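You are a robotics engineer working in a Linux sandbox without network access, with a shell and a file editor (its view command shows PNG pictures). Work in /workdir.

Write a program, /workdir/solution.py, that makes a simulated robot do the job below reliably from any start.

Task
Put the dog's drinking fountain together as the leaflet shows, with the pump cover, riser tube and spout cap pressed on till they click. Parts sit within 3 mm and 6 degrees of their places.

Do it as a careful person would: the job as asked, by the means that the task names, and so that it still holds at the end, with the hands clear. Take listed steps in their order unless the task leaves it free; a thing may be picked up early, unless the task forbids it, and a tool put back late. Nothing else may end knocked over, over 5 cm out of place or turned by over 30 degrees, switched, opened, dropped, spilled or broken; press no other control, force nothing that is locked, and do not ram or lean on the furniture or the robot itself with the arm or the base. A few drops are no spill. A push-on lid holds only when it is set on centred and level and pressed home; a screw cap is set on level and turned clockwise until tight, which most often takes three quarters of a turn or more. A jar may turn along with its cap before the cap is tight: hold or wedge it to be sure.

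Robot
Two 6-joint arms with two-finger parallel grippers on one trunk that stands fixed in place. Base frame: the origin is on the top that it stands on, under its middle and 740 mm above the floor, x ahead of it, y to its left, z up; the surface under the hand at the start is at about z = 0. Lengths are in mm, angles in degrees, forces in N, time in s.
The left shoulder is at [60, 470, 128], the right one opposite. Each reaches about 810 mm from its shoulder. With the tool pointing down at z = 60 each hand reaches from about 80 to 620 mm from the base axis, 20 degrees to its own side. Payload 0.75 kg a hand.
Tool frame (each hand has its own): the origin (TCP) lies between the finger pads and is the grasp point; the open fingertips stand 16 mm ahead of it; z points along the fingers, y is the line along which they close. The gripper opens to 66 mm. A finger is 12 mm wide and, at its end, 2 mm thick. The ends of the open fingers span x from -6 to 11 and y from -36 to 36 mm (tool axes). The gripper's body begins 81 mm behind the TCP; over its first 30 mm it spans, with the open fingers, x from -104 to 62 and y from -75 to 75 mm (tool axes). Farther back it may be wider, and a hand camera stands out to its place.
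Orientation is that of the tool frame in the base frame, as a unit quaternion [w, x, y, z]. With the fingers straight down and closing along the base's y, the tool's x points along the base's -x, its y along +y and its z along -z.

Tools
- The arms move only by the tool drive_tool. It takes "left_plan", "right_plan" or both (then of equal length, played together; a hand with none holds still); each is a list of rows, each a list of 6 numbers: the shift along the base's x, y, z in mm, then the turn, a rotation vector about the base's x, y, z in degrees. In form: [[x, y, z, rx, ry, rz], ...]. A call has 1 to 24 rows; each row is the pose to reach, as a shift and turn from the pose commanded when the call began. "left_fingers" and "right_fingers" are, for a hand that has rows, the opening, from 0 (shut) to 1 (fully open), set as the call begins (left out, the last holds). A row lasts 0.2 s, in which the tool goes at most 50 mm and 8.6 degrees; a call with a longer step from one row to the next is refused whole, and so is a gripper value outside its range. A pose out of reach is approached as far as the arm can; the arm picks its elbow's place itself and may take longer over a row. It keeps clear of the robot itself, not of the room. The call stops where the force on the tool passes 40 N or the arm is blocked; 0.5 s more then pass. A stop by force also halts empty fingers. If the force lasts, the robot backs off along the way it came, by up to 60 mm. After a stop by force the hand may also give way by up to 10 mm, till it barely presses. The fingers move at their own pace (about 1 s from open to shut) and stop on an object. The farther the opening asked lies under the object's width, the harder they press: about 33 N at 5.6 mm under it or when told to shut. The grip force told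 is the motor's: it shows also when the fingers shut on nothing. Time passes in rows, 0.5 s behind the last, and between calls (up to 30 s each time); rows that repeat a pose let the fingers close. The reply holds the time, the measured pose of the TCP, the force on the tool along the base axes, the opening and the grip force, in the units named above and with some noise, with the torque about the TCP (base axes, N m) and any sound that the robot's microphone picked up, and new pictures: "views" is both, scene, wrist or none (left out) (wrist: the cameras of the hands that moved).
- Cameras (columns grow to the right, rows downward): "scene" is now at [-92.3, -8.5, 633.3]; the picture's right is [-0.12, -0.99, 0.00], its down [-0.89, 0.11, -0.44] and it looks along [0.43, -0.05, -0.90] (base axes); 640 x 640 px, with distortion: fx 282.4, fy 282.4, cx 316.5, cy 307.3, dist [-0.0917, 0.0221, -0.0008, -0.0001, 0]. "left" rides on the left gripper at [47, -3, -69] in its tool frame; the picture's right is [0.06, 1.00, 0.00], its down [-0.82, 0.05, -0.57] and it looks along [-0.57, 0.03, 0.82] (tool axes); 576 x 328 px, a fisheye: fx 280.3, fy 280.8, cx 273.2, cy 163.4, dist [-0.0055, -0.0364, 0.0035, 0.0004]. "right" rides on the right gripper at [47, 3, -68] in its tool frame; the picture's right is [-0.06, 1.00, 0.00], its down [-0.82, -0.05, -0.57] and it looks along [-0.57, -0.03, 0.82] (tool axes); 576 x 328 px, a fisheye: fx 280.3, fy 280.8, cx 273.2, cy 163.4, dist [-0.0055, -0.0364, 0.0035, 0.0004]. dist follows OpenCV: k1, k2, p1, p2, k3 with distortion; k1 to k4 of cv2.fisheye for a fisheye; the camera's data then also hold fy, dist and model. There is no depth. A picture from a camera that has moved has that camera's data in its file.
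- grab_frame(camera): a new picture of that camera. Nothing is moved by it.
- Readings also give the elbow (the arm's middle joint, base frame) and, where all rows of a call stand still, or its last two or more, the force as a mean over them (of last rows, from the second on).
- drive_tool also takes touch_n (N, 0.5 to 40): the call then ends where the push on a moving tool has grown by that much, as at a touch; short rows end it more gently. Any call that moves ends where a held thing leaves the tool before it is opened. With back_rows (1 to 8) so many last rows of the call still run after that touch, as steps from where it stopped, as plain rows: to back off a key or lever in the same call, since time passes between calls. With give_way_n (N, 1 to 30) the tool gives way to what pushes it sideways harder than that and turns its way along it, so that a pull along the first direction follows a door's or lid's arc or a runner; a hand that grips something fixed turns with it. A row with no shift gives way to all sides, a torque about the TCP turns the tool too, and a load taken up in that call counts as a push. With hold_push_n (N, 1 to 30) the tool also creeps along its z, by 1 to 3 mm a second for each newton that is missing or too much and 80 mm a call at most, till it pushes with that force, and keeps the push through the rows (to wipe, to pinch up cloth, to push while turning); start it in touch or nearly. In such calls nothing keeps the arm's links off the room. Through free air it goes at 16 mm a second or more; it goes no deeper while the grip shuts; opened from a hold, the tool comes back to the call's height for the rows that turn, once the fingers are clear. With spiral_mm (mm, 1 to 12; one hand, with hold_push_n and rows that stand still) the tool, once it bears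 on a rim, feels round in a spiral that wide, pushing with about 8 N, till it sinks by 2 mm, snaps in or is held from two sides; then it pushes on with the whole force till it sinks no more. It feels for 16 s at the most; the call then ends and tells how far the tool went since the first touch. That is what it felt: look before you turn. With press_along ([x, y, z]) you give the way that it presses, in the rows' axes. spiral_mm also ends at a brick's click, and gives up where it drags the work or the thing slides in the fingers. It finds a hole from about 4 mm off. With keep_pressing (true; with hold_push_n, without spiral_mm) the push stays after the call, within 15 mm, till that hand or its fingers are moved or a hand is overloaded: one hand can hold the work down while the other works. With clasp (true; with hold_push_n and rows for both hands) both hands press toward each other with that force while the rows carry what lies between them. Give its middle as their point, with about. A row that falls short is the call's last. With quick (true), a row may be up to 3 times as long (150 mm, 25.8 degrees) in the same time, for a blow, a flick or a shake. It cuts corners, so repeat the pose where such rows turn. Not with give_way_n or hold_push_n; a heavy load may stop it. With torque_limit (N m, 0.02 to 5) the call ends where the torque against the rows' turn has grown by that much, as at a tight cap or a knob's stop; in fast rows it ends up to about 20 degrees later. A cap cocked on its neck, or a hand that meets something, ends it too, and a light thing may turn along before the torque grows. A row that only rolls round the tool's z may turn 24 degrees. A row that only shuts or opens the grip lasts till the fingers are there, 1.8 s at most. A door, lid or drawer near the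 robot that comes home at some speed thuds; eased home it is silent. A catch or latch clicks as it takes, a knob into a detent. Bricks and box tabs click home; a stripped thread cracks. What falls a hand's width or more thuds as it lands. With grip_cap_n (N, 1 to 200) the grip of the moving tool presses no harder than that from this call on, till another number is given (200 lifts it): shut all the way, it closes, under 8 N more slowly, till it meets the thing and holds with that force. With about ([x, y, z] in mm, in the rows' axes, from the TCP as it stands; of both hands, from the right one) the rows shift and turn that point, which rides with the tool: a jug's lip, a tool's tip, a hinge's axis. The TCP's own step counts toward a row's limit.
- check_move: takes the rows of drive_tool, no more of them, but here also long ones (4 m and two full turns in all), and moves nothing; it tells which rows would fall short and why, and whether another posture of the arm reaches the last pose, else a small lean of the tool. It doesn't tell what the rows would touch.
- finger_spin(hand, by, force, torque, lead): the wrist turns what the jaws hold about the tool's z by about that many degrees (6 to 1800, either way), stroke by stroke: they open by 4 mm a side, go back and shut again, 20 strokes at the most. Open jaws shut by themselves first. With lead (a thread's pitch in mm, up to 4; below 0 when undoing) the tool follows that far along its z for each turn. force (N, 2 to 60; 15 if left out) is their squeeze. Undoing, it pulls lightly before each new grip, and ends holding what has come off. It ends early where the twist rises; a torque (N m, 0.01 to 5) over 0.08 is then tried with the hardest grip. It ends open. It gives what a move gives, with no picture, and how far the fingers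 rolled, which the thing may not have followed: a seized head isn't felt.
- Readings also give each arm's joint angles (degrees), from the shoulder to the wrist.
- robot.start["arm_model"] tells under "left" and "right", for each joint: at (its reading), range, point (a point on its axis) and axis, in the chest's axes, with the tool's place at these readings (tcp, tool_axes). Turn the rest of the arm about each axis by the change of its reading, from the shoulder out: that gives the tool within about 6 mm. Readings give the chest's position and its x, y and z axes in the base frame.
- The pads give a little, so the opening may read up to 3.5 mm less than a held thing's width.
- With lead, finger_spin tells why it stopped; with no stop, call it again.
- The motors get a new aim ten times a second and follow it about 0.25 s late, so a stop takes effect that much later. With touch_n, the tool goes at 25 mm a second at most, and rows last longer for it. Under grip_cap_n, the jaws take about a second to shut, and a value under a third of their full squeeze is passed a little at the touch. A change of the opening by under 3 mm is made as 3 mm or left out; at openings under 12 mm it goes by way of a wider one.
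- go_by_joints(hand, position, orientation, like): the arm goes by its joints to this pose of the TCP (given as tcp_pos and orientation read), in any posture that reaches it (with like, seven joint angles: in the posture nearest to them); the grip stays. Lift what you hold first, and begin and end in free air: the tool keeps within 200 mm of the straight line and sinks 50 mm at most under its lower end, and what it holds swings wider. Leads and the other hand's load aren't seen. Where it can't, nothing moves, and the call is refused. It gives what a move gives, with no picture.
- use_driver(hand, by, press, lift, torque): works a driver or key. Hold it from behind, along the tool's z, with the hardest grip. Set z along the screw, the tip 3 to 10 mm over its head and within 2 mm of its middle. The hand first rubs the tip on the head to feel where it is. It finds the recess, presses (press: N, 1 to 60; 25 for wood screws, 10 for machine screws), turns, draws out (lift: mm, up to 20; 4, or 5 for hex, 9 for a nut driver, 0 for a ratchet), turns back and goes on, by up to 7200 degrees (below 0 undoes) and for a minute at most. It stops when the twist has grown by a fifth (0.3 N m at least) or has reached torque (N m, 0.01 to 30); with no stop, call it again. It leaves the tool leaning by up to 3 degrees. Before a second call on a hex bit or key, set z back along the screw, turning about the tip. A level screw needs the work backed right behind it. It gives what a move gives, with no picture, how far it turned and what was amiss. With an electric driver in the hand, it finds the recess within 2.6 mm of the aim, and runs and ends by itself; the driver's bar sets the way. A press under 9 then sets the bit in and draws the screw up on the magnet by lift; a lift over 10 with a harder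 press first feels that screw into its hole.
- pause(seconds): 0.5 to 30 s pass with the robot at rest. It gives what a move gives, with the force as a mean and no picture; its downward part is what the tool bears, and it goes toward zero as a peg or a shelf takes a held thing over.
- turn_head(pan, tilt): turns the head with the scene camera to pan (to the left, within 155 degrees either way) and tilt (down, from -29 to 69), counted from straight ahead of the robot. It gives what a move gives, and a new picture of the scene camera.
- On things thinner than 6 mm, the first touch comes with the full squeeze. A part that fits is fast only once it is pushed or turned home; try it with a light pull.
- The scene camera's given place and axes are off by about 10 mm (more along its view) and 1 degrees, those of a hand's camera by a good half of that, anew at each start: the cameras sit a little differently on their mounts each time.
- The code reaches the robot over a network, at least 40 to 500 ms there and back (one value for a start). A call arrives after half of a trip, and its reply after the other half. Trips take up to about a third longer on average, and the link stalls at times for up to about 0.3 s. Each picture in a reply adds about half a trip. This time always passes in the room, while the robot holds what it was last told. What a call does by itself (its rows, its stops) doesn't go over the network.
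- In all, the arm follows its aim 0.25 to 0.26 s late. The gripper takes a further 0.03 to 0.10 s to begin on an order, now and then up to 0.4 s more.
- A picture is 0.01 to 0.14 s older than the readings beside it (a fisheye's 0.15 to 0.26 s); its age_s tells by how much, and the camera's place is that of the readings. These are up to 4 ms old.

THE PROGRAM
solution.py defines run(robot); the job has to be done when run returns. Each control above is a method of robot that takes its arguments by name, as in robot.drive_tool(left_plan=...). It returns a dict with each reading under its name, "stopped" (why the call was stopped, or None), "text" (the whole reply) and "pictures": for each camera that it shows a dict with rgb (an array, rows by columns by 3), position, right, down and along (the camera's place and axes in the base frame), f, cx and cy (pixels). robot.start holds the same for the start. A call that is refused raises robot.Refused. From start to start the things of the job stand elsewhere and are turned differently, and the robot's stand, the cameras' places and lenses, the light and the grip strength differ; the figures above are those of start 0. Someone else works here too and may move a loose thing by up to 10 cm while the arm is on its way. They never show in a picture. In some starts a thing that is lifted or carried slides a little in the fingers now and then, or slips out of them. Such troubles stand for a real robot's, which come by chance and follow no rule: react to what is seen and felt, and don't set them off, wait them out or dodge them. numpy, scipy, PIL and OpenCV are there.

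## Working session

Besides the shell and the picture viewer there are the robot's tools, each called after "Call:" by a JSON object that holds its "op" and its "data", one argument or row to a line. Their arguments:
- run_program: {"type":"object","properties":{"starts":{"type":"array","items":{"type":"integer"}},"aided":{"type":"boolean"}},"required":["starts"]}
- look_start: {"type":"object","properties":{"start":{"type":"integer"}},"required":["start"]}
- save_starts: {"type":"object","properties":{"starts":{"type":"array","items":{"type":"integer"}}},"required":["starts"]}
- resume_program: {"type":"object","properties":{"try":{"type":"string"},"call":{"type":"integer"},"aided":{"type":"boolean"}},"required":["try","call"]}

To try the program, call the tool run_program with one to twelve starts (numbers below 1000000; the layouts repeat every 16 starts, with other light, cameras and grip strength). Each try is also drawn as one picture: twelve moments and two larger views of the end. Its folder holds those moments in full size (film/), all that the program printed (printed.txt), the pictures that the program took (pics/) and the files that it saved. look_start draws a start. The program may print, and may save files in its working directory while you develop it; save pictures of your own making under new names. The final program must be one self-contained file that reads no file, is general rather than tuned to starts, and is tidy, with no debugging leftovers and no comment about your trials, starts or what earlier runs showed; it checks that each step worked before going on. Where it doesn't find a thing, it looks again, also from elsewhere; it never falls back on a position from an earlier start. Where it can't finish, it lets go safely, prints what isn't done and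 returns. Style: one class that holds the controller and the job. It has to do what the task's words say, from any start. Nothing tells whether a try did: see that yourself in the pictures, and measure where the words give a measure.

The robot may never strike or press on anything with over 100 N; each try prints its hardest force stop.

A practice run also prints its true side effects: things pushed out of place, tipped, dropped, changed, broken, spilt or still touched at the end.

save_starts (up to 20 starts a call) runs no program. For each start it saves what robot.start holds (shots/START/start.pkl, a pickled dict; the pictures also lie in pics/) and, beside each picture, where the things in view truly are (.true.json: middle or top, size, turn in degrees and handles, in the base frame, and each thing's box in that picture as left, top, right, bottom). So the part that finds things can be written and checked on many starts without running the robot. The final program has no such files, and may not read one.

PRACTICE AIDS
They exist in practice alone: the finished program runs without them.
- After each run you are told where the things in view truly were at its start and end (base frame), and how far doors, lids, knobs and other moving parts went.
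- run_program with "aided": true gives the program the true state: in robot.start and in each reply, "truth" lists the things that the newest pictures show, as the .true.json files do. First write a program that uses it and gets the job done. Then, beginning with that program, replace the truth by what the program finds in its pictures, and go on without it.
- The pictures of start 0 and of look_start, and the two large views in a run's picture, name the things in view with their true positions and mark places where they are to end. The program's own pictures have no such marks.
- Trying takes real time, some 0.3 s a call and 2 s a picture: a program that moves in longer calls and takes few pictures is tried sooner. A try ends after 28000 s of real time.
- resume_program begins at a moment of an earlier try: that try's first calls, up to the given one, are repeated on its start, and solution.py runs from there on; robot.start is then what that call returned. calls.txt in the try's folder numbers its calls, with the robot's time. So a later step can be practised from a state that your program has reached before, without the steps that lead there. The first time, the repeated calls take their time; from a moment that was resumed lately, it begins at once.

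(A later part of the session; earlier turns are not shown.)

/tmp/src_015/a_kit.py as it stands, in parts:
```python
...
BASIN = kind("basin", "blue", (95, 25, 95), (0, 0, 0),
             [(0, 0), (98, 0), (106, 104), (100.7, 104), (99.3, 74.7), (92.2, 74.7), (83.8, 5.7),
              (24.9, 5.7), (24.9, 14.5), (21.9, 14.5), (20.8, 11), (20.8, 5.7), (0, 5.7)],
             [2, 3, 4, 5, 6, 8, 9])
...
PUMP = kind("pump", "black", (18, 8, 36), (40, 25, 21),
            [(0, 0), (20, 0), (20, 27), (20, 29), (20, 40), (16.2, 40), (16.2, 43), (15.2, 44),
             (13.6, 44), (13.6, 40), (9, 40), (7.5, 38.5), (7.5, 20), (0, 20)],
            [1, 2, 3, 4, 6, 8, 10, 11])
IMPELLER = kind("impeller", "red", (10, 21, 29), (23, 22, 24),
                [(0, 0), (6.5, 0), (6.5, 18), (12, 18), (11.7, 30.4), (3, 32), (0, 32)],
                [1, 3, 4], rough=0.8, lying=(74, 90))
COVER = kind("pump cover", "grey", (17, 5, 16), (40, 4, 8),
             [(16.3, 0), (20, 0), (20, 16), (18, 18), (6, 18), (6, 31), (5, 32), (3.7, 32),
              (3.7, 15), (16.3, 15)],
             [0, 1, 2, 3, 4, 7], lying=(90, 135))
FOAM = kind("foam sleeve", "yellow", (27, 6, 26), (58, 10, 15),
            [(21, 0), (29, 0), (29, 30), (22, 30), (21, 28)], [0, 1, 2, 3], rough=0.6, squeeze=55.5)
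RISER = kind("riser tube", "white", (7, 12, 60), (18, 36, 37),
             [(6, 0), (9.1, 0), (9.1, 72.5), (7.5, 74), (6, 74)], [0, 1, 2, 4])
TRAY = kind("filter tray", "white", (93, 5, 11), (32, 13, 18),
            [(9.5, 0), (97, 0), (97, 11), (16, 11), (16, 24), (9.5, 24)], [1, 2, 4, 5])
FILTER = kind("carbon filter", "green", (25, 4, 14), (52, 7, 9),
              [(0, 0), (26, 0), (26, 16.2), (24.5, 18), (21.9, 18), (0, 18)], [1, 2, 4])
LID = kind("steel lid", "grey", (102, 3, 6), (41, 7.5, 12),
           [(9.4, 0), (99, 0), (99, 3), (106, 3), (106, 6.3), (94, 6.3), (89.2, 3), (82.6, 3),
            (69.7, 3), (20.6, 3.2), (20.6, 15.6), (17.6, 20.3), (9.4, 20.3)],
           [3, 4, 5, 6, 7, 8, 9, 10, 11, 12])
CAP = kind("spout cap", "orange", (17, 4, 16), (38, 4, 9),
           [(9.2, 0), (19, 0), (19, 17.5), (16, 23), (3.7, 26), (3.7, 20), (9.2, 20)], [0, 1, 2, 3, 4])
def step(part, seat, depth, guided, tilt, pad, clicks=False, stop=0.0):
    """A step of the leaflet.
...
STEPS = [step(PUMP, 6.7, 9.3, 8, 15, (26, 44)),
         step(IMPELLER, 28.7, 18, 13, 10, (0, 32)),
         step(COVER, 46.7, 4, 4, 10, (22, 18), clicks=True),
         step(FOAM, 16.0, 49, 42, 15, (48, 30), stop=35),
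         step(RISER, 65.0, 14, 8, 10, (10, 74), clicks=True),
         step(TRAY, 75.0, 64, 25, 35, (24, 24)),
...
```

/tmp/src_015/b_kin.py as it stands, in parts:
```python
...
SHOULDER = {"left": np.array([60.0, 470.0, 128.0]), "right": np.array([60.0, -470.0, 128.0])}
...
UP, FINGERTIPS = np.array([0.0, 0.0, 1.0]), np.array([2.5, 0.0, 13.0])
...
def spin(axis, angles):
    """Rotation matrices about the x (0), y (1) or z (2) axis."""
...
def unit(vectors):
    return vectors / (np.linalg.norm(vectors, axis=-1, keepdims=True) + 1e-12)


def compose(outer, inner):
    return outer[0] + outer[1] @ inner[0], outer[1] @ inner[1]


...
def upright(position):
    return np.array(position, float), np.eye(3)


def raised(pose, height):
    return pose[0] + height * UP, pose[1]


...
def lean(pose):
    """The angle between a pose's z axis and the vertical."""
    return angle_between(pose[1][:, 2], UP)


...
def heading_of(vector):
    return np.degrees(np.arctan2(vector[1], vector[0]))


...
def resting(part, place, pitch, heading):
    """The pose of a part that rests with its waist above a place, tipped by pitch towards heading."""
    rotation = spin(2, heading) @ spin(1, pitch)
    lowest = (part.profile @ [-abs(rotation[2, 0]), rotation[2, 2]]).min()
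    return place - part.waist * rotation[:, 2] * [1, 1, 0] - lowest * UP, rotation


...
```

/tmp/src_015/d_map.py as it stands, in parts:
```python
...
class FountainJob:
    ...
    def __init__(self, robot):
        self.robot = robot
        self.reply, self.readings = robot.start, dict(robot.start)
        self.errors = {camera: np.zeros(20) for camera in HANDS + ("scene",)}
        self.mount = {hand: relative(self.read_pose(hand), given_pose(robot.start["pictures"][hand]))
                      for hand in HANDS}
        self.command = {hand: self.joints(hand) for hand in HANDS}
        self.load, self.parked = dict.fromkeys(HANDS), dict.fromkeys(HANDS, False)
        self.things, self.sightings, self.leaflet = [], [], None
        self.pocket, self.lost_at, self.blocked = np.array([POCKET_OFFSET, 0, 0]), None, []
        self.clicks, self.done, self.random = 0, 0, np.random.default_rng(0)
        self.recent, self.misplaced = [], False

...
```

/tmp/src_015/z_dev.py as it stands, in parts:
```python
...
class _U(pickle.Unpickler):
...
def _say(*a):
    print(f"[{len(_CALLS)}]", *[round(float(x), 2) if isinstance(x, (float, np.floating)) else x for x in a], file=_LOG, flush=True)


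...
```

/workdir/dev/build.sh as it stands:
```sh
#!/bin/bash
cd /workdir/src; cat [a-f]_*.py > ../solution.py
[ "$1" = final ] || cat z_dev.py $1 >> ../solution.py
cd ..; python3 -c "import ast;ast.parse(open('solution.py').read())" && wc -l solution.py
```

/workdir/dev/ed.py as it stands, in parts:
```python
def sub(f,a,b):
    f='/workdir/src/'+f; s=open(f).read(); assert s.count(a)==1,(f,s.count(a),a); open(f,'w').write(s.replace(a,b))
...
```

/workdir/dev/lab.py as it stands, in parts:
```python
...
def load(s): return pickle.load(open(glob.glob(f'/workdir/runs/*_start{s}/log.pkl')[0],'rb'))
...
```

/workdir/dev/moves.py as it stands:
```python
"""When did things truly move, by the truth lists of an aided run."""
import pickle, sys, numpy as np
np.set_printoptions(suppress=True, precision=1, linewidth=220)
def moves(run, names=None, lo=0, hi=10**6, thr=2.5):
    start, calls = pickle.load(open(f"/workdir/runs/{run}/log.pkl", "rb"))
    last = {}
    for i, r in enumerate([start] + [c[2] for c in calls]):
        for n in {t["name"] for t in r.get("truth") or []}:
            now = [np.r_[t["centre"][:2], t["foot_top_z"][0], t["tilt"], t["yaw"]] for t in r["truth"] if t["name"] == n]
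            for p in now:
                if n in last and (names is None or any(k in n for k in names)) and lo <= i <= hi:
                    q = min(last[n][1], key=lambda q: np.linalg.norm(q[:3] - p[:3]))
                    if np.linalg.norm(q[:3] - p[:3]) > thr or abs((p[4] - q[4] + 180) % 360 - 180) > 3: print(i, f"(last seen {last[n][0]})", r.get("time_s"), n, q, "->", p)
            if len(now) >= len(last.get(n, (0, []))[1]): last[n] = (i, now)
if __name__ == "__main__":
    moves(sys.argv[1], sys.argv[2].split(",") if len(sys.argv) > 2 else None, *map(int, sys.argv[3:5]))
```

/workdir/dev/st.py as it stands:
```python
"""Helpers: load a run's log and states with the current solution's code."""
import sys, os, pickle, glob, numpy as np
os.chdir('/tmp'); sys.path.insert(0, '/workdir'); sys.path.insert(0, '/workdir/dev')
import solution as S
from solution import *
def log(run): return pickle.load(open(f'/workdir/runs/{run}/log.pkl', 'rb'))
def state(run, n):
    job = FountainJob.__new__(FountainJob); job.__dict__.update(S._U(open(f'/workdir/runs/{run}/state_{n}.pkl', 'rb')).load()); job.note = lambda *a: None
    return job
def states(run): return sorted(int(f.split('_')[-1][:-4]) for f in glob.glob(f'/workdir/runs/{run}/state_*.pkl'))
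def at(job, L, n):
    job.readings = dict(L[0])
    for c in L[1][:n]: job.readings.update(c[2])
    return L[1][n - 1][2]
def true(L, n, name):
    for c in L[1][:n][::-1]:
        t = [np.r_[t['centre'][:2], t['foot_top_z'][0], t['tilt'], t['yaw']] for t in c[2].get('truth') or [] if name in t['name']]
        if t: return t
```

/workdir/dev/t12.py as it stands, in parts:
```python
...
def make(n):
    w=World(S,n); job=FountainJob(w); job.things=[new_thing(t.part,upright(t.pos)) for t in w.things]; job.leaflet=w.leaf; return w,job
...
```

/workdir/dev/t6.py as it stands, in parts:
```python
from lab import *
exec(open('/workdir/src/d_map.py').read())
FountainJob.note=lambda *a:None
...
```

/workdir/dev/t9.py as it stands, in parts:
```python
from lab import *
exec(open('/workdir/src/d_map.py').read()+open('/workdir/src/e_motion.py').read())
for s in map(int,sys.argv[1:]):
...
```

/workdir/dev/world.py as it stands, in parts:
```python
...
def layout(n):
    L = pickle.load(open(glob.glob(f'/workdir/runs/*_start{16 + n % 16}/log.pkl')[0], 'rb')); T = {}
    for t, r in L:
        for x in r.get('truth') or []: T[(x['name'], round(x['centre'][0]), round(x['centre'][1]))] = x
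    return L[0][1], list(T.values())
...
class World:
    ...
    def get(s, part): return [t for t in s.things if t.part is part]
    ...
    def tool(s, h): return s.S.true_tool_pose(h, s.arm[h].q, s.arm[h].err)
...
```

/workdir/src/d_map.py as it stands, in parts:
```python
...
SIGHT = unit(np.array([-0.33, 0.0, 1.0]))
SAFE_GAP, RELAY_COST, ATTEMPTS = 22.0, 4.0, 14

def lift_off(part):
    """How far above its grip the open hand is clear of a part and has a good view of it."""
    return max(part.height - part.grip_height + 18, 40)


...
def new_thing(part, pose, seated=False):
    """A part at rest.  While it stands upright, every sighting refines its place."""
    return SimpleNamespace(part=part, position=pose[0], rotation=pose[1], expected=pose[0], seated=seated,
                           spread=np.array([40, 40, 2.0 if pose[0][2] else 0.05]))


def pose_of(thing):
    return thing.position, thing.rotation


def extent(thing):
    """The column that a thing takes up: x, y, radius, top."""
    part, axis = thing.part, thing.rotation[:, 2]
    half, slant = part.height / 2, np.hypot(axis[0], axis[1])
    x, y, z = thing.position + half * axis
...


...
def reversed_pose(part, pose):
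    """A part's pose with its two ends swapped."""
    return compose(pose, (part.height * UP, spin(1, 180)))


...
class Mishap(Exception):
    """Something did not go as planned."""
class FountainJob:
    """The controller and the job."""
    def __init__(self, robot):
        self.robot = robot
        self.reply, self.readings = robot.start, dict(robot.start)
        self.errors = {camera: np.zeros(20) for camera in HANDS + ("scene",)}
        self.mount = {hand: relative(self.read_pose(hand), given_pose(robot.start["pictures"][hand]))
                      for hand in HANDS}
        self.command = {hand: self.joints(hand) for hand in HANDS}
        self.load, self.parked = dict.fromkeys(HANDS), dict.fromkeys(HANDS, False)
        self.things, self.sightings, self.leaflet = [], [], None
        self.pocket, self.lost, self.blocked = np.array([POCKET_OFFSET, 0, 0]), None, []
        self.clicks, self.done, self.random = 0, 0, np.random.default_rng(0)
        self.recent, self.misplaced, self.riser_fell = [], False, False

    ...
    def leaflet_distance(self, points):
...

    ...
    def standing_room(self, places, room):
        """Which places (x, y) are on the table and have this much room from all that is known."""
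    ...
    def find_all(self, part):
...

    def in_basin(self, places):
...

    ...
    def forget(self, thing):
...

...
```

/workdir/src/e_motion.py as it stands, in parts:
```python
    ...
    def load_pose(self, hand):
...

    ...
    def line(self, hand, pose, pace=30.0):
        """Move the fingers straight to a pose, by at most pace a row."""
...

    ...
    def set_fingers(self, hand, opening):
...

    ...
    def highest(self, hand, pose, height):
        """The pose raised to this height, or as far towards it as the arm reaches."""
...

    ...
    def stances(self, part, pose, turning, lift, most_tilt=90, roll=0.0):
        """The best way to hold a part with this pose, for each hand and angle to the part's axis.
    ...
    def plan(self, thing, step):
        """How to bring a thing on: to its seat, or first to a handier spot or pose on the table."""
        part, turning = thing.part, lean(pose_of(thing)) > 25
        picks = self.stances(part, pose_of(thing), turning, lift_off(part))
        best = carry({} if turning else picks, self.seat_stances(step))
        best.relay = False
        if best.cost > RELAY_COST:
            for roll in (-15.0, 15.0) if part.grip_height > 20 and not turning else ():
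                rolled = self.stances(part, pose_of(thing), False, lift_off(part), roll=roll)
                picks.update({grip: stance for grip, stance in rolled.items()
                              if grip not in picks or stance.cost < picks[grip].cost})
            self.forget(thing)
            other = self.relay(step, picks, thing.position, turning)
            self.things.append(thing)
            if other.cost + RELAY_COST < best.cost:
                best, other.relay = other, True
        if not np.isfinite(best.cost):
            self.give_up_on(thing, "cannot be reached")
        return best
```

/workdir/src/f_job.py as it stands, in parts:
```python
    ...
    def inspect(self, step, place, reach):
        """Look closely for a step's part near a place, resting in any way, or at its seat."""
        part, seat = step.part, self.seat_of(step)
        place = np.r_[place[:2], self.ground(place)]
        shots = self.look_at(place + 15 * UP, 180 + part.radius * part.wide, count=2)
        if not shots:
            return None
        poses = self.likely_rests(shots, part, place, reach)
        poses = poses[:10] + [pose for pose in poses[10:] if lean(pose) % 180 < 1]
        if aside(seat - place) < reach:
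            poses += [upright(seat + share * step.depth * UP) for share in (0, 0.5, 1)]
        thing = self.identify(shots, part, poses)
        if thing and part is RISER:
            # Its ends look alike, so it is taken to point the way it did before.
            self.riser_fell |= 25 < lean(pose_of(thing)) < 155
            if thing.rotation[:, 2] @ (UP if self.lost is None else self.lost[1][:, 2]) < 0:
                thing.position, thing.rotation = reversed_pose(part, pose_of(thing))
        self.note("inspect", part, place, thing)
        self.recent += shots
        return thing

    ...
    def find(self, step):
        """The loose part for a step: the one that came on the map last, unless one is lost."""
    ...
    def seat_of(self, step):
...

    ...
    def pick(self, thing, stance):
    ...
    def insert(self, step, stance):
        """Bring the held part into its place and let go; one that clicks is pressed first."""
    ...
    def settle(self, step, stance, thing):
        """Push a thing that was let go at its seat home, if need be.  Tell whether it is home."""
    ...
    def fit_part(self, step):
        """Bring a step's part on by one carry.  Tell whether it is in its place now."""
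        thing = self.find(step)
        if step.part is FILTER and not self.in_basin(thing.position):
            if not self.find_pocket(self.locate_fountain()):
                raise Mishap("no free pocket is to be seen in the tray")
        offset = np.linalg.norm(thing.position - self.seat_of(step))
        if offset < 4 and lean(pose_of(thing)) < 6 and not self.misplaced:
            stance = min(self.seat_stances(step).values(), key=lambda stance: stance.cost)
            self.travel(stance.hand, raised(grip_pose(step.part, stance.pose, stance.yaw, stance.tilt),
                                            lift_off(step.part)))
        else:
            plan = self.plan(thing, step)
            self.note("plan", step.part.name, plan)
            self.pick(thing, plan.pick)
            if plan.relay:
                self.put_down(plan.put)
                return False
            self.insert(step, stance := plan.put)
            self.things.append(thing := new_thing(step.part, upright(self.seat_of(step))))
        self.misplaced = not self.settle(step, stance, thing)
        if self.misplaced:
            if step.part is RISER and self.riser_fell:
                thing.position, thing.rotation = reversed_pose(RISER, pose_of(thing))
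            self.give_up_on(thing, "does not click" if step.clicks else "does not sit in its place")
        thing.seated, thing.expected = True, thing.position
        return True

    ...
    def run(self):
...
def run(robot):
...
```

```bash
cd /tmp/play; sed -n '/state .* riser/,$p' 2_2_move-riser-60-90/mylog.txt | cut -c1-220 | head -14; echo; sed -n '/state .* riser/,/state .* filter tray/p' 4_4_slip-riser-lift-90_slip-foam-high/mylog.txt | grep -v press | cut -c1-220 | head -60; echo; grep -B4 -A3 "out of reach \[" 1_1*/mylog.txt | cut -c1-220; grep -B6 -A3 "has slid" 7_6*/mylog.txt | cut -c1-220
```

```text
[325] state 325 riser tube
[325] plan riser tube right tilts 0.0 0.0 yaws 30 50 roll 0.0 cost 0.0 
[328]    WORLD SHOVE riser tube by [-46.  39.   0.] lean 90
[330] observe riser tube UNSEEN
[330] MISHAP the riser tube is not where it was
[344] inspect [ 445.3 -268.9    0. ] riser tube mid [ 400.8 -230.2    9.1] lean 88.41 head -179.19 true [ 399.1 -230.4    0.    90. ] [((17.4), 90, 15), ((9.5), 90, -165), ((8.5), 90, 0), ((7.0), 90, 180)]
[344] MISHAP the riser tube cannot be reached
[357] inspect [ 437.8 -229.7    0. ] riser tube mid [ 399.3 -230.8    9.1] lean 86.08 head -178.2 true [ 399.1 -230.4    0.    90. ] [((20.9), 90, 180), ((20.7), 90, -165), ((16.9), 90, 15), ((16.1), 90, 0)]
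[357] MISHAP the riser tube cannot be reached
[370] inspect [ 436.2 -229.6    0. ] riser tube mid [ 399.4 -230.9    9.1] lean 85.75 head -177.71 true [ 399.1 -230.4    0.    90. ] [((20.4), 90, -165), ((20.2), 90, 180), ((18.6), 90, 15), ((15.8), 90, 0)]
[370] MISHAP the riser tube cannot be reached
[383] inspect [ 436.3 -229.4    0. ] riser tube mid [ 399.  -231.2    9.1] lean 88.85 head -179.24 true [ 399.1 -230.4    0.    90. ] [((21.2), 90, 180), ((21.2), 90, 165), ((21.2), 90, -165), ((19.5), 90, 0), ((19.3), 9
[383] MISHAP the riser tube cannot be reached
[396] inspect [ 436.  -230.7    0. ] riser tube mid [ 399.  -231.1    9.1] lean 89.23 head -179.66 true [ 399.1 -230.4    0.    90. ] [((21.0), 90, 180), ((21.0), 90, 165), ((21.0), 90, -165), ((17.6), 90, -15), ((17.4),

[374] state 374 riser tube
[374] plan riser tube right tilts 0.0 0.0 yaws 35 60 roll 0.0 cost 0.0 
[392] grip [-0.2  0.1  0.5] 16.7
[392]    WORLD riser tube falls 17
[392]    WORLD SLIP riser tube -> [ 296. -285.    9.] lean 90
[393] MISHAP the riser tube slipped out of the fingers
[406] inspect [ 263.7 -316.2    0. ] riser tube mid [ 269.6 -310.6    9.1] lean 89.78 head 43.0 true [ 270.4 -310.1   -0.    90. ] [((20.2), 90, 30), ((20.2), 90, -135), ((19.6), 90, -150), ((19.4), 90, 45)]
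[406] plan riser tube right tilts 0.0 0.0 yaws 43 90 roll 0.0 cost 19.95 relay [  56.  -277.     9.1] lean 90
[424] grip [ 0.1 -0.  -0.5] 16.7
[451] inspect [  56.  -275.3    0. ] riser tube mid [  56.1 -237.4    9.1] lean 85.7 head 88.88 true [  56.3 -238.6   -0.    90. ] [((20.3), 90, 75), ((20.0), 90, 90), ((19.7), 90, -90), ((17.4), 90, -105)]
[451] plan riser tube right tilts -35.0 50.0 yaws 89 340 roll 0.0 cost 7.2 relay [ 520. -464.    0.] lean 0
[470] grip [-0.1 -0.1 -0.6] 16.7
[474]    WORLD right out of reach [  16.   12.  129. -104.   28.  127.]
[475]   !! drive_tool {'out of reach': 'True'}
[475] MISHAP the right hand was stopped on its way
[503] plan riser tube right tilts 0.0 0.0 yaws 0 60 roll 0.0 cost 0.0 
[522] grip [-0.2  0.2  0.4] 16.7
[534] aimed [-0.  -0.  17.2] true [-0.1 -0.  17.3  0.1] Fz 0.0 true-est [-0.1 -0.   0.1]
[540] down [0.6 1.  1.8] true [0.3 0.7 1.7 0.5] Fz 7.9
[553] rests [0.9 1.  1.8] true [0.4 0.7 1.7 0.6] Fz 5.3
[557] placed riser tube [-0.5  0.   1.9] lean 0.02 sup 0.99 col 1.0 true [-0.5  0.   1.8  0. ]
[567] tips [-0.1  0.2  0.4] 0.7
[592] tips [ 0.3 -0.   0.2] 1.0
[605]   !! drive_tool {'stopped': 'force'}
[608] MISHAP the riser tube does not click
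[624] inspect [267.4 -99.7   5.7] riser tube mid [ 266.6 -102.1  102. ] lean 180.0 head 0.0 true [266.9 -99.6  66.8   0. ] [((22.2), 0, 0), ((22.0), 0, 0), ((10.7), 0, 0)]
[624] plan riser tube right tilts -40.0 50.0 yaws 105 -30 roll 0.0 cost 39.08 relay [ 488.  -445.5    9.1] lean 90
[646] grip [ 0.2 -0.2 -0.6] 16.7
[672] inspect [ 489.  -445.5    0. ] riser tube mid [ 520.6 -463.7    9.1] lean 86.0 head -31.22 true [ 521.4 -462.7   -0.    90. ] [((20.3), 90, -30), ((19.2), 90, 150)]
[672] plan riser tube right tilts -35.0 50.0 yaws -31 340 roll 0.0 cost 7.38 relay [ 520. -464.    0.] lean 0
[690] grip [ 0.2  0.5 -0.5] 16.7
[694]    WORLD right out of reach [  14.   11.  129. -105.   27.  129.]
[695]   !! drive_tool {'out of reach': 'True'}
[695] MISHAP the right hand was stopped on its way
[727] plan riser tube right tilts 0.0 0.0 yaws 0 60 roll 0.0 cost 0.0 
[746] grip [-0.2  0.1  0.4] 16.7
[758] aimed [ 0.  -0.  17.2] true [-0.1  0.1 17.3  0.1] Fz 3.4 true-est [-0.1  0.1  0.1]
[764] down [0.7 0.9 1.7] true [0.4 0.7 1.7 0.5] Fz 10.7
[770]   !! drive_tool {'heard': 'snap'}
[771] rests [ 0.6  0.7 -0.1] true [ 0.4  0.6 -0.   0.2] Fz 1.9
[775] placed riser tube [ 0.1 -0.1  0.2] lean 0.06 sup 0.99 col 1.0 true [ 0.1 -0.   0.   0. ]
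[775] state 775 filter tray

1_1_move-riser-80-90_move-lid-100_move-filter-60/mylog.txt-[79] observe impeller 0.83 [ 0.4 -0.5  5.5]
1_1_move-riser-80-90_move-lid-100_move-filter-60/mylog.txt-[89] grip [-0.5  0.3  0.5] 21.7
1_1_move-riser-80-90_move-lid-100_move-filter-60/mylog.txt-[91] load sup 0.88 chi 4.03 SLID [ 2.1 -0.1  3.7] [-7.3  0.1]
1_1_move-riser-80-90_move-lid-100_move-filter-60/mylog.txt-[91] route gap 18.41 corners 3 [array([480.6, -46.1,  80.8]), array([ 446.1, -119.4,  180.7]), array([341. , -37.5, 156.4])]
1_1_move-riser-80-90_move-lid-100_move-filter-60/mylog.txt:[94]    WORLD right out of reach [ 51.  55.  12.  11. 119. -31.]
1_1_move-riser-80-90_move-lid-100_move-filter-60/mylog.txt-[95]   !! drive_tool {'out of reach': 'True'}
1_1_move-riser-80-90_move-lid-100_move-filter-60/mylog.txt-[95] MISHAP the right hand was stopped on its way
1_1_move-riser-80-90_move-lid-100_move-filter-60/mylog.txt-[101] trace [-102.5   25.     0. ] 5.75 4.51
--
1_1_neck-pump-17-31-18_neck-cover-16-11-100/mylog.txt-[191] observe impeller 0.82 [ 0.7 -0.3  3.5]
1_1_neck-pump-17-31-18_neck-cover-16-11-100/mylog.txt-[195] grip [-0.5  0.3  0.4] 21.7
1_1_neck-pump-17-31-18_neck-cover-16-11-100/mylog.txt-[197] load sup 0.9 chi 4.27 SLID [ 2.1 -0.2  3.8] [-7.4  0.1]
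1_1_neck-pump-17-31-18_neck-cover-16-11-100/mylog.txt-[197] route gap 5.76 corners 3 [array([480.3, -46.3,  80.9]), array([ 231.4, -325.7,  268.4]), array([340.9, -37.4, 156.3])]
1_1_neck-pump-17-31-18_neck-cover-16-11-100/mylog.txt:[202]    WORLD right out of reach [ 44.  34.  32.  18. 126.  46.]
1_1_neck-pump-17-31-18_neck-cover-16-11-100/mylog.txt-[203]   !! drive_tool {'out of reach': 'True'}
1_1_neck-pump-17-31-18_neck-cover-16-11-100/mylog.txt-[203] MISHAP the right hand was stopped on its way
1_1_neck-pump-17-31-18_neck-cover-16-11-100/mylog.txt-[204] load sup 0.95 chi 5.29 SLID [ 2.3 -0.3  4.3] [-7.9  0.1]
[103] observe impeller 0.8 [-0.1  1.7  4.3]
[103] plan impeller right tilts 0.0 0.0 yaws 80 60 roll 0.0 cost 0.0 
[111] observe impeller 0.79 [-0.3 -0.3  3.8]
[121] grip [-0.3  0.1  0.6] 21.7
[127] load sup 0.74 chi 5.74 SLID [ 2.3 -0.   3.6] [-8.8 -0. ]
[130] load sup 0.92 chi 12.32 SLID [3.3 0.  6. ] [-13.2  -0. ]
[130] MISHAP the impeller has slid in the fingers
[131] load sup 0.9 chi 13.0 SLID [3.4 0.  6.2] [-13.6  -0. ]
[142] load sup 0.88 chi 13.7 SLID [ 3.7 -0.   6.5] [-13.8  -0. ]
[148] load sup 0.91 chi 13.55 SLID [3.6 0.  6.6] [-13.7  -0. ]
```

```bash
cd /workdir; cat > /tmp/a.py <<'EOF'
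import sys; sys.path.insert(0,'/workdir/dev')
from st import *
import pickle
st=pickle.load(open('/workdir/shots/0/start.pkl','rb'))
print([(j['range']) for j in st['arm_model']['right']['joints']] if 'joints' in st['arm_model']['right'] else st['arm_model']['right'])
job = FountainJob.__new__(FountainJob); job.__dict__.update(S._U(open('/tmp/play/2_2_move-riser-60-90/state_325.pkl','rb')).load()); job.note=lambda *a:None
for t in job.things: print(t.part.name,t.position.round(),t.seated)
r=job.find_all(RISER)[0]
for head in (180,0):
    r.position,r.rotation=resting(RISER,np.array([399.,-230,0]),90,head)
    picks=job.stances(RISER,pose_of(r),True,lift_off(RISER))
    print(head,{k:(round(v.cost,1),v.tilt,round(v.yaw)) for k,v in picks.items()})
EOF
python3 /tmp/a.py
```

```text
{'at': [61.83, 32.34, 0.0, 31.0, 0.04, 117.6, 61.88], 'range': [[-175.0, 175.0], [-104.0, 70.0], [0.0, 0.0], [2.0, 178.0], [-175.0, 175.0], [-105.0, 126.0], [-175.0, 175.0]], 'point': [[60.0, -470.0, -48.0], [60.0, -470.0, 0.0], [60.0, -470.0, 0.0], [159.5, -284.2, 221.7], [243.9, -126.6, 311.4], [286.0, -47.8, 356.3], [285.2, -49.3, 251.5]], 'axis': [[0.0, 0.0, 1.0], [-0.8816, 0.472, 0.0], [0.0, 0.0, 0.0], [-0.8816, 0.472, 0.0], [0.4218, 0.7878, 0.4487], [-0.8817, 0.4718, 0.0006], [-0.0082, -0.0141, -0.9999]], 'slides': [False, False, False, False, False, False, False], 'tcp': [284.5, -50.6, 156.6], 'tool_axes': [[-1.0, 0.0014, 0.0074], [0.0013, 0.9999, -0.0141], [-0.0074, -0.0141, -0.9999]]}
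basin [ 363. -107.    0.] False
filter tray [390. 246.  -0.] False
steel lid [ 293. -469.   -0.] False
spout cap [134. 120.  -0.] False
carbon filter [ 356. -269.   -0.] False
carbon filter [ 114. -197.    0.] False
riser tube [ 445. -269.    0.] False
pump [ 363. -107.    7.] True
impeller [ 363. -107.   29.] True
pump cover [ 363. -107.   47.] True
foam sleeve [ 363. -107.   16.] True
180 {}
0 {}
```

```bash
cd /workdir; cat dev/t12.py; python3 dev/moves.py 014_start40 impeller 0 140 | head; grep -n "MISHAP" runs/013_*/mylog.txt | head -20
```

```text
"""Plans for all layouts from the truth."""
import sys,time; sys.path.insert(0,'/workdir/dev')
import os; os.chdir('/tmp'); os.environ['OMP_NUM_THREADS'] = os.environ['OPENBLAS_NUM_THREADS'] = '1'
from world import *
S=load_solution(); globals().update({k:v for k,v in vars(S).items() if not k.startswith('_')}); S.FountainJob.note=lambda *a:None
def make(n):
    w=World(S,n); job=FountainJob(w); job.things=[new_thing(t.part,upright(t.pos)) for t in w.things]; job.leaflet=w.leaf; return w,job
if __name__=='__main__':
  for n in map(int,sys.argv[1:]):
    w,job=make(n); out=f'{n}: '; t0=time.time(); k=0
    for st in STEPS:
        th=[t for t in job.find_all(st.part) if not t.seated][0]
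        if st.part is FILTER: job.pocket=spin(2,n*40+180*k)[:,0]*55; k+=1
        out+=' | '+st.part.name[-4:]
        for _ in range(3):
            try: p=job.plan(th,st)
            except Mishap: out+=' NONE'; job.forget(th); break
            job.forget(th); out+=f" {p.pick.hand[0].upper()}{p.pick.tilt:.0f}"+(f"r{p.pick.roll:.0f}" if p.pick.roll else "")+(f"(c{p.cost:.0f})" if p.cost>3 else '')
            th=new_thing(st.part,p.put.pose,not p.relay); job.things.append(th)
            if not p.relay: break
    print(out,round(time.time()-t0),flush=True)
77 (last seen 76) 124.7 pump impeller [245. 166.   0.   0. 176.] -> [243. 169.  20.   1. 176.]
79 (last seen 78) 127.7 pump impeller [244. 169.  20.   1. 176.] -> [245. 165. 157.   1. 176.]
80 (last seen 79) 131.8 pump impeller [245. 165. 157.   1. 176.] -> [119. -94.  53.   1. 126.]
81 (last seen 80) 133.0 pump impeller [119. -94.  53.   1. 126.] -> [118. -92.   9.   2. 126.]
83 (last seen 82) 134.6 pump impeller [118. -92.   9.   2. 126.] -> [118. -93.   4.   1. 126.]
84 (last seen 83) 135.3 pump impeller [118. -93.   4.   1. 126.] -> [120. -94.   1.   1. 126.]
102 (last seen 101) 160.1 pump impeller [119. -96.   0.   0. 126.] -> [ 113. -153.   -4.  108. -173.]
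103 (last seen 102) 160.9 pump impeller [ 113. -153.   -4.  108. -173.] -> [ 112. -159.   -5.   90.  174.]
runs/013_start6/mylog.txt:10:[65] MISHAP the impeller is not where it was
runs/013_start6/mylog.txt:12:[75] MISHAP the impeller is not where it was
runs/013_start6/mylog.txt:14:[84] MISHAP the impeller is not where it was
runs/013_start6/mylog.txt:16:[93] MISHAP the impeller is not where it was
runs/013_start6/mylog.txt:18:[102] MISHAP the impeller is not where it was
```

```bash
cd /workdir; cat > dev/t15.py <<'EOF'
"""How often a shoved (and perhaps toppled) part can be brought on."""
import sys; sys.path.insert(0,'/workdir/dev')
from t12 import *
rng=np.random.default_rng(int(sys.argv[1])); tally={}
for n in range(int(sys.argv[1]),16,2):
    w,job=make(n); k=0; w.say=lambda *a:None
    for st in STEPS:
        th=[t for t in job.find_all(st.part) if not t.seated][0]; job.forget(th)
        if st.part is FILTER: job.pocket=spin(2,n*40+180*k)[:,0]*55; k+=1
        trials={RISER.name:[90]*4,IMPELLER.name:[74]*2+[0]}.get(st.part.name,[0]*2 if not st.part.wide else [0])
        for pitch in trials:
            for _ in range(300):
                p=th.position+spin(2,rng.uniform(0,360))[:,0]*rng.uniform(40,100)
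                if job.standing_room(p[:2],max(st.part.radius,st.part.height/2*(pitch>0))+6) and p[0]>20: break
            else: continue
            t=new_thing(st.part,resting(st.part,p,pitch,rng.uniform(0,360))); job.things.append(t); out=''; ok=False; first=pose_of(t)
            for _ in range(5):
                try: pl=job.plan(t,st)
                except Mishap: out+=' NONE'; break
                job.forget(t); out+=f" {pl.pick.hand[0].upper()}{pl.pick.tilt:.0f}r{pl.pick.roll:.0f}(c{pl.cost:.0f})"
                if not pl.relay: ok=True; break
                t=new_thing(st.part,pl.put.pose); job.things.append(t)
            job.forget(t); job.lost=None
            e=tally.setdefault((st.part.name,pitch),[0,0]); e[0]+=1; e[1]+=not ok
            if not ok:
                near=sorted((round(np.hypot(*(p[:2]-extent(o)[:2]))-extent(o)[2]),o.part.name) for o in job.things)[:2]
                print(n,st.part.name,pitch,p.round(),'head',round(heading_of(first[1][:,2])),out,near,'leaf',round(job.leaflet_distance(p)),flush=True)
        job.things.append(new_thing(st.part,upright(job.seat_of(st)),True))
print(tally)
EOF
time (python3 dev/t15.py 0 > /tmp/o0 & python3 dev/t15.py 1 > /tmp/o1; wait); cat /tmp/o0 /tmp/o1
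```

```text
2 impeller 74 [682.  68.   0.] head -166  NONE [(245, 'filter tray'), (257, 'basin')] leaf 34
8 impeller 74 [261.  74.   0.] head -133  NONE [(30, 'basin'), (74, 'carbon filter')] leaf 255
8 riser tube 90 [ 427. -161.    0.] head -157  NONE [(46, 'basin'), (68, 'carbon filter')] leaf 115
{('pump', 0): [16, 0], ('impeller', 74): [16, 2], ('impeller', 0): [8, 0], ('pump cover', 0): [16, 0], ('foam sleeve', 0): [16, 0], ('riser tube', 90): [32, 1], ('filter tray', 0): [8, 0], ('carbon filter', 0): [32, 0], ('steel lid', 0): [8, 0], ('spout cap', 0): [16, 0]}
1 impeller 74 [444.  30.   0.] head 109  NONE [(23, 'basin'), (96, 'foam sleeve')] leaf 93
1 riser tube 90 [500. -53.   0.] head -130  NONE [(60, 'basin'), (137, 'foam sleeve')] leaf 46
13 riser tube 90 [ 436. -150.    0.] head 42  NONE [(43, 'basin'), (92, 'carbon filter')] leaf 102
{('pump', 0): [16, 0], ('impeller', 74): [16, 1], ('impeller', 0): [8, 0], ('pump cover', 0): [16, 0], ('foam sleeve', 0): [16, 0], ('riser tube', 90): [32, 2], ('filter tray', 0): [8, 0], ('carbon filter', 0): [32, 0], ('steel lid', 0): [8, 0], ('spout cap', 0): [16, 0]}
real	6m49.294s
user	12m41.483s
sys	0m1.211s
```

```bash
cd /workdir; cat > /tmp/e.py <<'EOF'
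import sys; sys.path.insert(0,'/workdir/dev')
from ed import *
sub('e_motion.py','''if part.grip_height > 20 and not turning else ():
                rolled = self.stances(part, pose_of(thing), False, lift_off(part), roll=roll)''','''if part.grip_height > 20 else ():
                rolled = self.stances(part, pose_of(thing), turning, lift_off(part), roll=roll)''')
sub('d_map.py',"self.recent, self.misplaced, self.riser_fell = [], False, False","self.recent, self.misplaced = [], False")
sub('f_job.py','''        if thing and part is RISER:
            # Its ends look alike, so it is taken to point the way it did before.
            self.riser_fell |= 25 < lean(pose_of(thing)) < 155
            if thing.rotation[:, 2] @ (UP if self.lost is None else self.lost[1][:, 2]) < 0:
                thing.position, thing.rotation = reversed_pose(part, pose_of(thing))
''','''        # The riser's ends look alike, so it is taken to point the way it did before.
        if thing and part is RISER and thing.rotation[:, 2] @ (self.lost[1][:, 2] if self.lost else UP) < 0:
            thing.position, thing.rotation = reversed_pose(part, pose_of(thing))
''')
sub('f_job.py','''        self.misplaced = not self.settle(step, stance, thing)
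        if self.misplaced:
            if step.part is RISER and self.riser_fell:
                thing.position''','''        again, self.misplaced = self.misplaced, not self.settle(step, stance, thing)
        if self.misplaced:
            # A riser that fails to click twice running is taken to stand on its head.
            if again and step.part is RISER:
                thing.position''')
sub('d_map.py',"22.0, 4.0, 14","22.0, 4.0, 20")
EOF
python3 /tmp/e.py; dev/build.sh; sed -i 's/trials={RISER.name:\[90\]\*4,IMPELLER.name:\[74\]\*2+\[0\]}.get(st.part.name,\[0\]\*2 if not st.part.wide else \[0\])/trials={RISER.name:[90]*5,IMPELLER.name:[74]*4}.get(st.part.name,[])/' dev/t15.py; time (python3 dev/t15.py 0 > /tmp/o0 & python3 dev/t15.py 1 > /tmp/o1; wait); cat /tmp/o0 /tmp/o1
```

```text
1954 solution.py
2 impeller 74 [706.  33.   0.] head 129  NONE [(263, 'basin'), (284, 'filter tray')] leaf 25
2 impeller 74 [579.  68.   0.] head -146  NONE [(163, 'filter tray'), (171, 'basin')] leaf 41
14 impeller 74 [ 196. -110.    0.] head -53  NONE [(22, 'basin'), (91, 'carbon filter')] leaf 222
{('impeller', 74): [32, 3], ('riser tube', 90): [40, 0]}
{('impeller', 74): [32, 0], ('riser tube', 90): [40, 0]}
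real	6m53.388s
user	13m12.743s
sys	0m1.203s
```

```bash
cd /workdir; cat > /tmp/b.py <<'EOF'
import sys; sys.path.insert(0,'/workdir/dev')
from world import *
for n in range(16):
    st,T=layout(n); b=[t for t in T if 'basin' in t['name']][0]; print(n,b['centre'][:2],end='; ')
EOF
python3 /tmp/b.py; cat > dev/x_drops.py <<'EOF'

# ---- practice harness: let go of parts on purpose, to try the recovery
_TODO = []


def _drop(job, hand):
    part = job.load[hand].part
    _say("DROP", part.name, job.load_pose(hand)[0] - job.find_all(BASIN)[0].position)
    job.set_fingers(hand, part.width + 12)
    job.set_fingers(hand, part.squeeze)
    raise Mishap("stopped")


_travel, _fit_part = FountainJob.travel, FountainJob.fit_part


def _new_travel(job, hand, pose):
    if len(_CALLS) > _LIMIT: raise RuntimeError("call limit")
    load = job.load[hand]
    for t in list(_TODO):
        if load and t[0] is load.part and t[1] != "flip":
            if t[1] == "lift":
                _TODO.remove(t); _drop(job, hand)
            if t[1] == "high":
                _TODO.remove(t); job.line(hand, job.highest(hand, job.tool(hand), 160)); _drop(job, hand)
            if t[1] == "in" and job.in_basin(pose[0]):
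                _TODO.remove(t); away = unit((SHOULDER[hand] - pose[0]) * [1, 1, 0])
                foot = compose(pose, load.pose)[0][2]
                _travel(job, hand, raised((pose[0] + t[2] * away, pose[1]), max(t[3] - foot, 0))); _drop(job, hand)
    _travel(job, hand, pose)


def _new_fit_part(job, step):
    for t in list(_TODO):
        if t[0] is step.part and t[1] == "flip":
            _TODO.remove(t); thing = job.find(step); thing.position, thing.rotation = reversed_pose(RISER, pose_of(thing)); _say("FLIP")
    return _fit_part(job, step)


FountainJob.travel, FountainJob.fit_part = _new_travel, _new_fit_part


def _MAIN(job):
    basin = np.array([t["centre"][:2] for t in job.robot.start["truth"] if "basin" in t["name"]][0])
    _TODO[:] = min(_PLANS, key=lambda p: np.linalg.norm(basin - p[0]))[1]
    job.run()
EOF
```

```text
0 [284.0, -31.0]; 1 [335.0, -40.0]; 2 [363.0, -105.0]; 3 [349.0, -33.0]; 4 [266.0, -100.0]; 5 [286.0, -91.0]; 6 [279.0, -89.0]; 7 [290.0, -70.0]; 8 [335.0, -40.0]; 9 [260.0, -126.0]; 10 [290.0, -33.0]; 11 [270.0, -20.0]; 12 [355.0, -56.0]; 13 [335.0, -40.0]; 14 [323.0, -94.0]; 15 [285.0, -90.0]; 
```

```bash
cd /workdir; (cat dev/x_drops.py; cat <<'EOF'

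_LIMIT = 1050
_PLANS = [((349, -33), [(RISER, "flip"), (CAP, "high")]),
          ((363, -105), [(PUMP, "in", 40, 110), (COVER, "in", 25, 110), (FILTER, "in", 30, 115)]),
          ((266, -100), [(IMPELLER, "in", 30, 110), (RISER, "in", 25, 110), (FOAM, "high")]),
          ((290, -70), [(COVER, "high"), (TRAY, "in", 40, 160), (LID, "in", 40, 160), (CAP, "in", 40, 160)])]
EOF
) > /tmp/x1.py; dev/build.sh /tmp/x1.py; printf "3 1\n2 1\n4 1\n7 1\n" > /tmp/l1; time xargs -P2 -L1 python3 dev/play.py < /tmp/l1
```

```text
2006 solution.py
3_1: calls 876 wall 165 unfitted ['filter tray', 'carbon filter', 'carbon filter', 'steel lid', 'riser tube', 'spout cap'] unused []
  [365] odd grip on riser tube 6 | [498] odd grip on riser tube 6 | [633] odd grip on riser tube 6 | [837] odd grip on riser tube 8 | [871] odd grip on riser tube 6
  the riser tube is not between the fingers. | Trouble with the riser tube: the riser tube is not between the fingers. | Trouble with the riser tube: the riser tube is not between the fingers. | Trouble with the riser tube: the riser tube is not between the fingers. | Trouble with the riser tube: the riser tube is not between the fingers. | Trouble with the riser tube: the riser tube is not between the fingers. | Trouble with the riser tube: the riser tube is not between the fingers. | Trouble with the riser tube: the riser tube is not between the fingers. | Giving up: the riser tube could not be fitted. | Not fitted: riser tube, filter tray, carbon filter, carbon filter, steel lid, spout cap.
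2_1: calls 1052 wall 231 unfitted ['foam sleeve', 'filter tray', 'carbon filter', 'carbon filter', 'steel lid', 'pump cover', 'riser tube', 'spout cap'] unused []
  [50] fountain pump falls 109 | [500] pump cover falls 62
  ump: the pump has slid in the fingers. | Trouble with the pump cover: the pump cover slipped out of the fingers. | Trouble with the pump cover: the pump cover is nowhere to be seen. | Trouble with the pump cover: the pump cover is nowhere to be seen. | Trouble with the pump cover: the pump cover is nowhere to be seen. | Trouble with the pump cover: the pump cover is nowhere to be seen. |     self.travel(hand, station(hand, *numbers)) |     ~~~~~~~~~~~^^^^^^^^^^^^^^^^^^^^^^^^^^^^^^^ |   File "/workdir/solution.py", line 1972, in _new_travel |     if len(_CALLS) > _LIMIT: raise RuntimeError("call limit") |                              ^^^^^^^^^^^^^^^^^^^^^^^^^^^^^^^^ | RuntimeError: call limit
4_1: calls 511 wall 157 unfitted ['pump impeller', 'foam sleeve', 'filter tray', 'carbon filter', 'carbon filter', 'steel lid', 'pump cover', 'riser tube', 'spout cap'] unused []
  [125] pump impeller falls 93
  to the impeller. | Trouble with the impeller: the hand does not get down to the impeller. | Trouble with the impeller: the hand does not get down to the impeller. | Trouble with the impeller: the hand does not get down to the impeller. | Trouble with the impeller: the hand does not get down to the impeller. | Trouble with the impeller: the hand does not get down to the impeller. | Trouble with the impeller: the hand does not get down to the impeller. | Trouble with the impeller: the hand does not get down to the impeller. | Giving up: the impeller could not be fitted. | Not fitted: impeller, pump cover, foam sleeve, riser tube, filter tray, carbon filter,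 carbon filter, steel lid, spout cap.
7_1: calls 1063 wall 98 unfitted ['filter tray', 'carbon filter', 'carbon filter', 'steel lid', 'spout cap'] unused []
  [180] pump cover falls 138 | [361] filter tray falls 94
   tray: the filter tray slipped out of the fingers. | Trouble with the carbon filter: the carbon filter does not go in. | Trouble with the carbon filter: the carbon filter does not go in. | Trouble with the carbon filter: the carbon filter does not go in. | Trouble with the carbon filter: the carbon filter does not go in. | Trouble with the carbon filter: the carbon filter does not go in. |     ~~~~~~~~~~~^^^^^^^^^^^^^^^^^^^^^^^^^^^^^^^^^^^^^^^^^^^^^^^^^^^^^^^^^^^^^^^^^^^^^^^^^^^^^^ |   File "/workdir/solution.py", line 1972, in _new_travel |     if len(_CALLS) > _LIMIT: raise RuntimeError("call limit") |                              ^^^^^^^^^^^^^^^^^^^^^^^^^^^^^^^^ | RuntimeError: call limit
real	5m31.977s
user	10m37.003s
sys	0m3.277s
```

```bash
cd /tmp/play; echo 3; sed -n '/FLIP/,$p' 3_1/mylog.txt | cut -c1-200 | head -8; echo 2; sed -n '/DROP pump /,$p' 2_1/mylog.txt | grep -v -E "press|route" | cut -c1-200 | head -48; echo 4;  sed -n '/DROP/,$p' 4_1/mylog.txt | cut -c1-200 | head -8; echo 7; sed -n '/DROP filter/,$p' 7_1/mylog.txt | cut -c1-200 | head -16
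```

```text
3
[209] FLIP
[209] plan riser tube right tilts 55.0 -35.0 yaws 15 360 roll 0.0 cost 27.86 relay [ 525.  -368.     9.1] lean 90
[227] observe riser tube 0.95 [-2.8 -1.2 -2.6]
[231] grip [ 1.  -0.4 -3. ] 0.0
[232] MISHAP the riser tube is not between the fingers
[246] inspect [ 306.4 -196.9    0. ] riser tube mid [ 317.4 -193.4   37. ] lean 179.99 head 154.3 true [ 318.7 -193.1   -0.     0. ] [((24.3), 180, 0), ((22.0), 0, 0)]
[246] plan riser tube right tilts 55.0 -35.0 yaws 15 360 roll 0.0 cost 27.87 relay [ 525.  -368.     9.1] lean 90
[251] observe riser tube 0.65 [-3.  -1.1 -2.8]
2
[49] DROP pump [-25.5 -30.8 124. ]
[49]    WORLD fountain pump falls 109
[51] MISHAP the pump slipped out of the fingers
[65] inspect [ 336.5 -135.5    5.7] pump mid [ 335.3 -136.1   27.7] lean 179.8 head -61.53 true [ 336.3 -135.7   14.5    0. ] [((18.9), 180, 0), ((16.9), 0, 0)]
[65] plan pump left tilts 40.0 -50.0 yaws 270 30 roll 15.0 cost 67.96 relay [  74.2 -101.5   20. ] lean 90
[75] observe pump 0.77 [1.8 1.1 4.8]
[83] observe pump 0.62 [0.9 4.9 4.7]
[86] grip [-1.2  0.2 -0.5] 38.7
[88] load sup 0.48 chi 4.88 SLID [ 7.7  0.1 -7.7] [-0.4 -0.1]
[99] MISHAP the pump has slid in the fingers
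[116] inspect [ 343.2 -139.4    5.7] pump mid [ 338.9 -141.3   27.7] lean 179.57 head -110.67 true [ 338.7 -139.9   14.5    0. ] [((18.4), 180, 0), ((16.7), 0, 0)]
[116] plan pump right tilts 40.0 -50.0 yaws 250 120 roll 0.0 cost 58.07 relay [ 205.5 -189.8   20. ] lean 90
[121] observe pump 0.62 [0.2 2.  4.5]
[127] observe pump 0.6 [2.2 4.9 4.5]
[132] grip [-1.  -0.  -0.2] 38.7
[134] load sup 0.49 chi 5.39 SLID [ 8.3 -0.  -4.4] [ 0.1 -0.1]
[146] MISHAP the pump has slid in the fingers
[161] inspect [ 340.8 -138.6    5.7] pump mid [ 341.1 -141.7   27.7] lean 0.0 head 0.0 true [ 340.6 -139.1   14.5    0. ] [((18.6), 180, 0), ((17.7), 0, 0)]
[161] plan pump right tilts -10.0 -10.0 yaws 60 50 roll 0.0 cost 5.27 
[167] observe pump UNSEEN
[167] MISHAP the pump is not where it was
[180] inspect [ 341.1 -141.7    5.7] pump mid [ 340.9 -140.3   27.7] lean 179.58 head -108.86 true [ 340.6 -139.1   14.5    0. ] [((18.9), 180, 0), ((16.6), 0, 0)]
[180] plan pump right tilts 40.0 -50.0 yaws 250 120 roll 0.0 cost 57.3 relay [ 205.5 -189.8   20. ] lean 90
[185] observe pump 0.62 [0.2 1.8 4.4]
[191] observe pump 0.6 [2.  4.8 4.4]
[196] grip [-0.3  0.2 -0.3] 38.7
[198] load sup 0.51 chi 5.23 SLID [ 8.2 -0.  -4.6] [-0.1 -0.1]
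[210] MISHAP the pump has slid in the fingers
[225] inspect [ 342.9 -138.3    5.7] pump mid [ 342.9 -139.4   27.7] lean 179.87 head 32.41 true [ 342.8 -138.8   13.2    0. ] [((18.7), 180, 0), ((16.8), 0, 0)]
[225] plan pump right tilts 40.0 -50.0 yaws 250 120 roll 0.0 cost 56.33 relay [ 205.5 -189.8   20. ] lean 90
[230] observe pump 0.62 [0.3 1.5 3.3]
[236] observe pump 0.58 [1.5 3.5 3.2]
[240] grip [-0.5 -0.   0.1] 38.7
[242] load sup 0.52 chi 2.75 SLID [ 6.  -0.  -3.2] [-0.1 -0.1]
[249] load sup 0.47 chi 2.74 SLID [ 6.  -0.  -3.2] [-0.1 -0.1]
[268] inspect [ 205.1 -189.5    0. ] pump mid [ 215. -206.   20.] lean 92.43 head 119.65 true [ 215.3 -205.9    0.    90. ] [((11.7), 90, 135), ((9.8), 90, 105), ((9.1), 90, 120), ((8.1), 90, -75), ((
[268] plan pump right tilts -40.0 50.0 yaws 120 15 roll 15.0 cost 15.57 relay [ 216. -272.    0.] lean 0
[284] grip [-0.5  1.1 -0.3] 38.7
[303] plan pump right tilts 0.0 0.0 yaws 50 50 roll 0.0 cost 0.0 
[319] grip [-0.3 -0.   0.5] 38.7
[333] aimed [ 0.  -0.  12.5] true [-0.1 -0.1 12.5  0.1] Fz 1.2 true-est [-0.1 -0.1 -0. ]
[337] down [ 0.1  0.2 -0. ] true [-0.  0. -0.  0.] Fz 8.3
[337] rests [ 0.1  0.2 -0. ] true [-0.  0. -0.  0.] Fz 8.3
[341] placed pump [0.1 1.2 0. ] lean 0.32 sup 0.68 col 1.0 true [-0.   1.1  0.   0. ]
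[341] state 341 impeller
[341] plan impeller left tilts 35.0 35.0 yaws 320 280 roll 0.0 cost 5.9 relay [152.   0.   0.] lean 0
[349] observe impeller 0.81 [-2.6  1.9  2.9]
[359] grip [ 0.3 -0.   0.4] 21.7
4
[124] DROP impeller [-14.7 -26.1 122. ]
[124]    WORLD pump impeller falls 93
[126] MISHAP the impeller slipped out of the fingers
[140] inspect [ 250.9 -126.     5.7] impeller NONE true [ 250.7 -126.1   28.7    0. ] []
[150] inspect [265.5 -99.9   5.7] impeller NONE true [ 250.7 -126.1   28.7    0. ] []
[207] inspect [265.5 -99.9   5.7] impeller NONE true [ 250.7 -126.1   28.7    0. ] []
[207] MISHAP the impeller is nowhere to be seen
[220] inspect [ 250.9 -126.     5.7] impeller NONE true [ 250.7 -126.1   28.7    0. ] []
7
[360] DROP filter tray [-15.6  36.8 169. ]
[360]    WORLD filter tray falls 94
[362] MISHAP the filter tray slipped out of the fingers
[379] inspect [274.  -32.3   5.7] filter tray NONE true [274.2 -32.6  74.7   0. ] []
[387] inspect [289.6 -69.1   5.7] filter tray mid [288.1 -69.4  87. ] lean 0.0 head 0.0 true [274.2 -32.6  74.7   0. ] [((6.6), 0, 0)]
[390] placed filter tray UNSEEN col 0.71 true [-15.5  36.6  -0.3   0. ]
[410] tips [-0.3 -0.1 -0.5] 3.6
[413] placed filter tray UNSEEN col 0.72 true [-15.5  36.6  -0.3   0. ]
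[413] state 413 carbon filter
[416] pocket 173.0 100.0 0.37 0.78
[416] plan carbon filter right tilts 0.0 0.0 yaws 80 350 roll 0.0 cost 1.56 
[430] grip [-0.2 -0.1  0.5] 50.7
[437] observe filter tray 0.77 [-2.6  1.2 -6.9]
[442] aimed [-0.  -0.  11.2] true [-7.7  2.2 11.2  0.1] Fz 2.1 true-est [-7.7  2.2 -0. ]
[444] down [0.1 0.8 7.7] true [-7.7  2.8  7.5  0.6] Fz 10.3
[446] down [-1.4  1.   7.7] true [-9.1  3.   7.4  0.9] Fz 10.7
```

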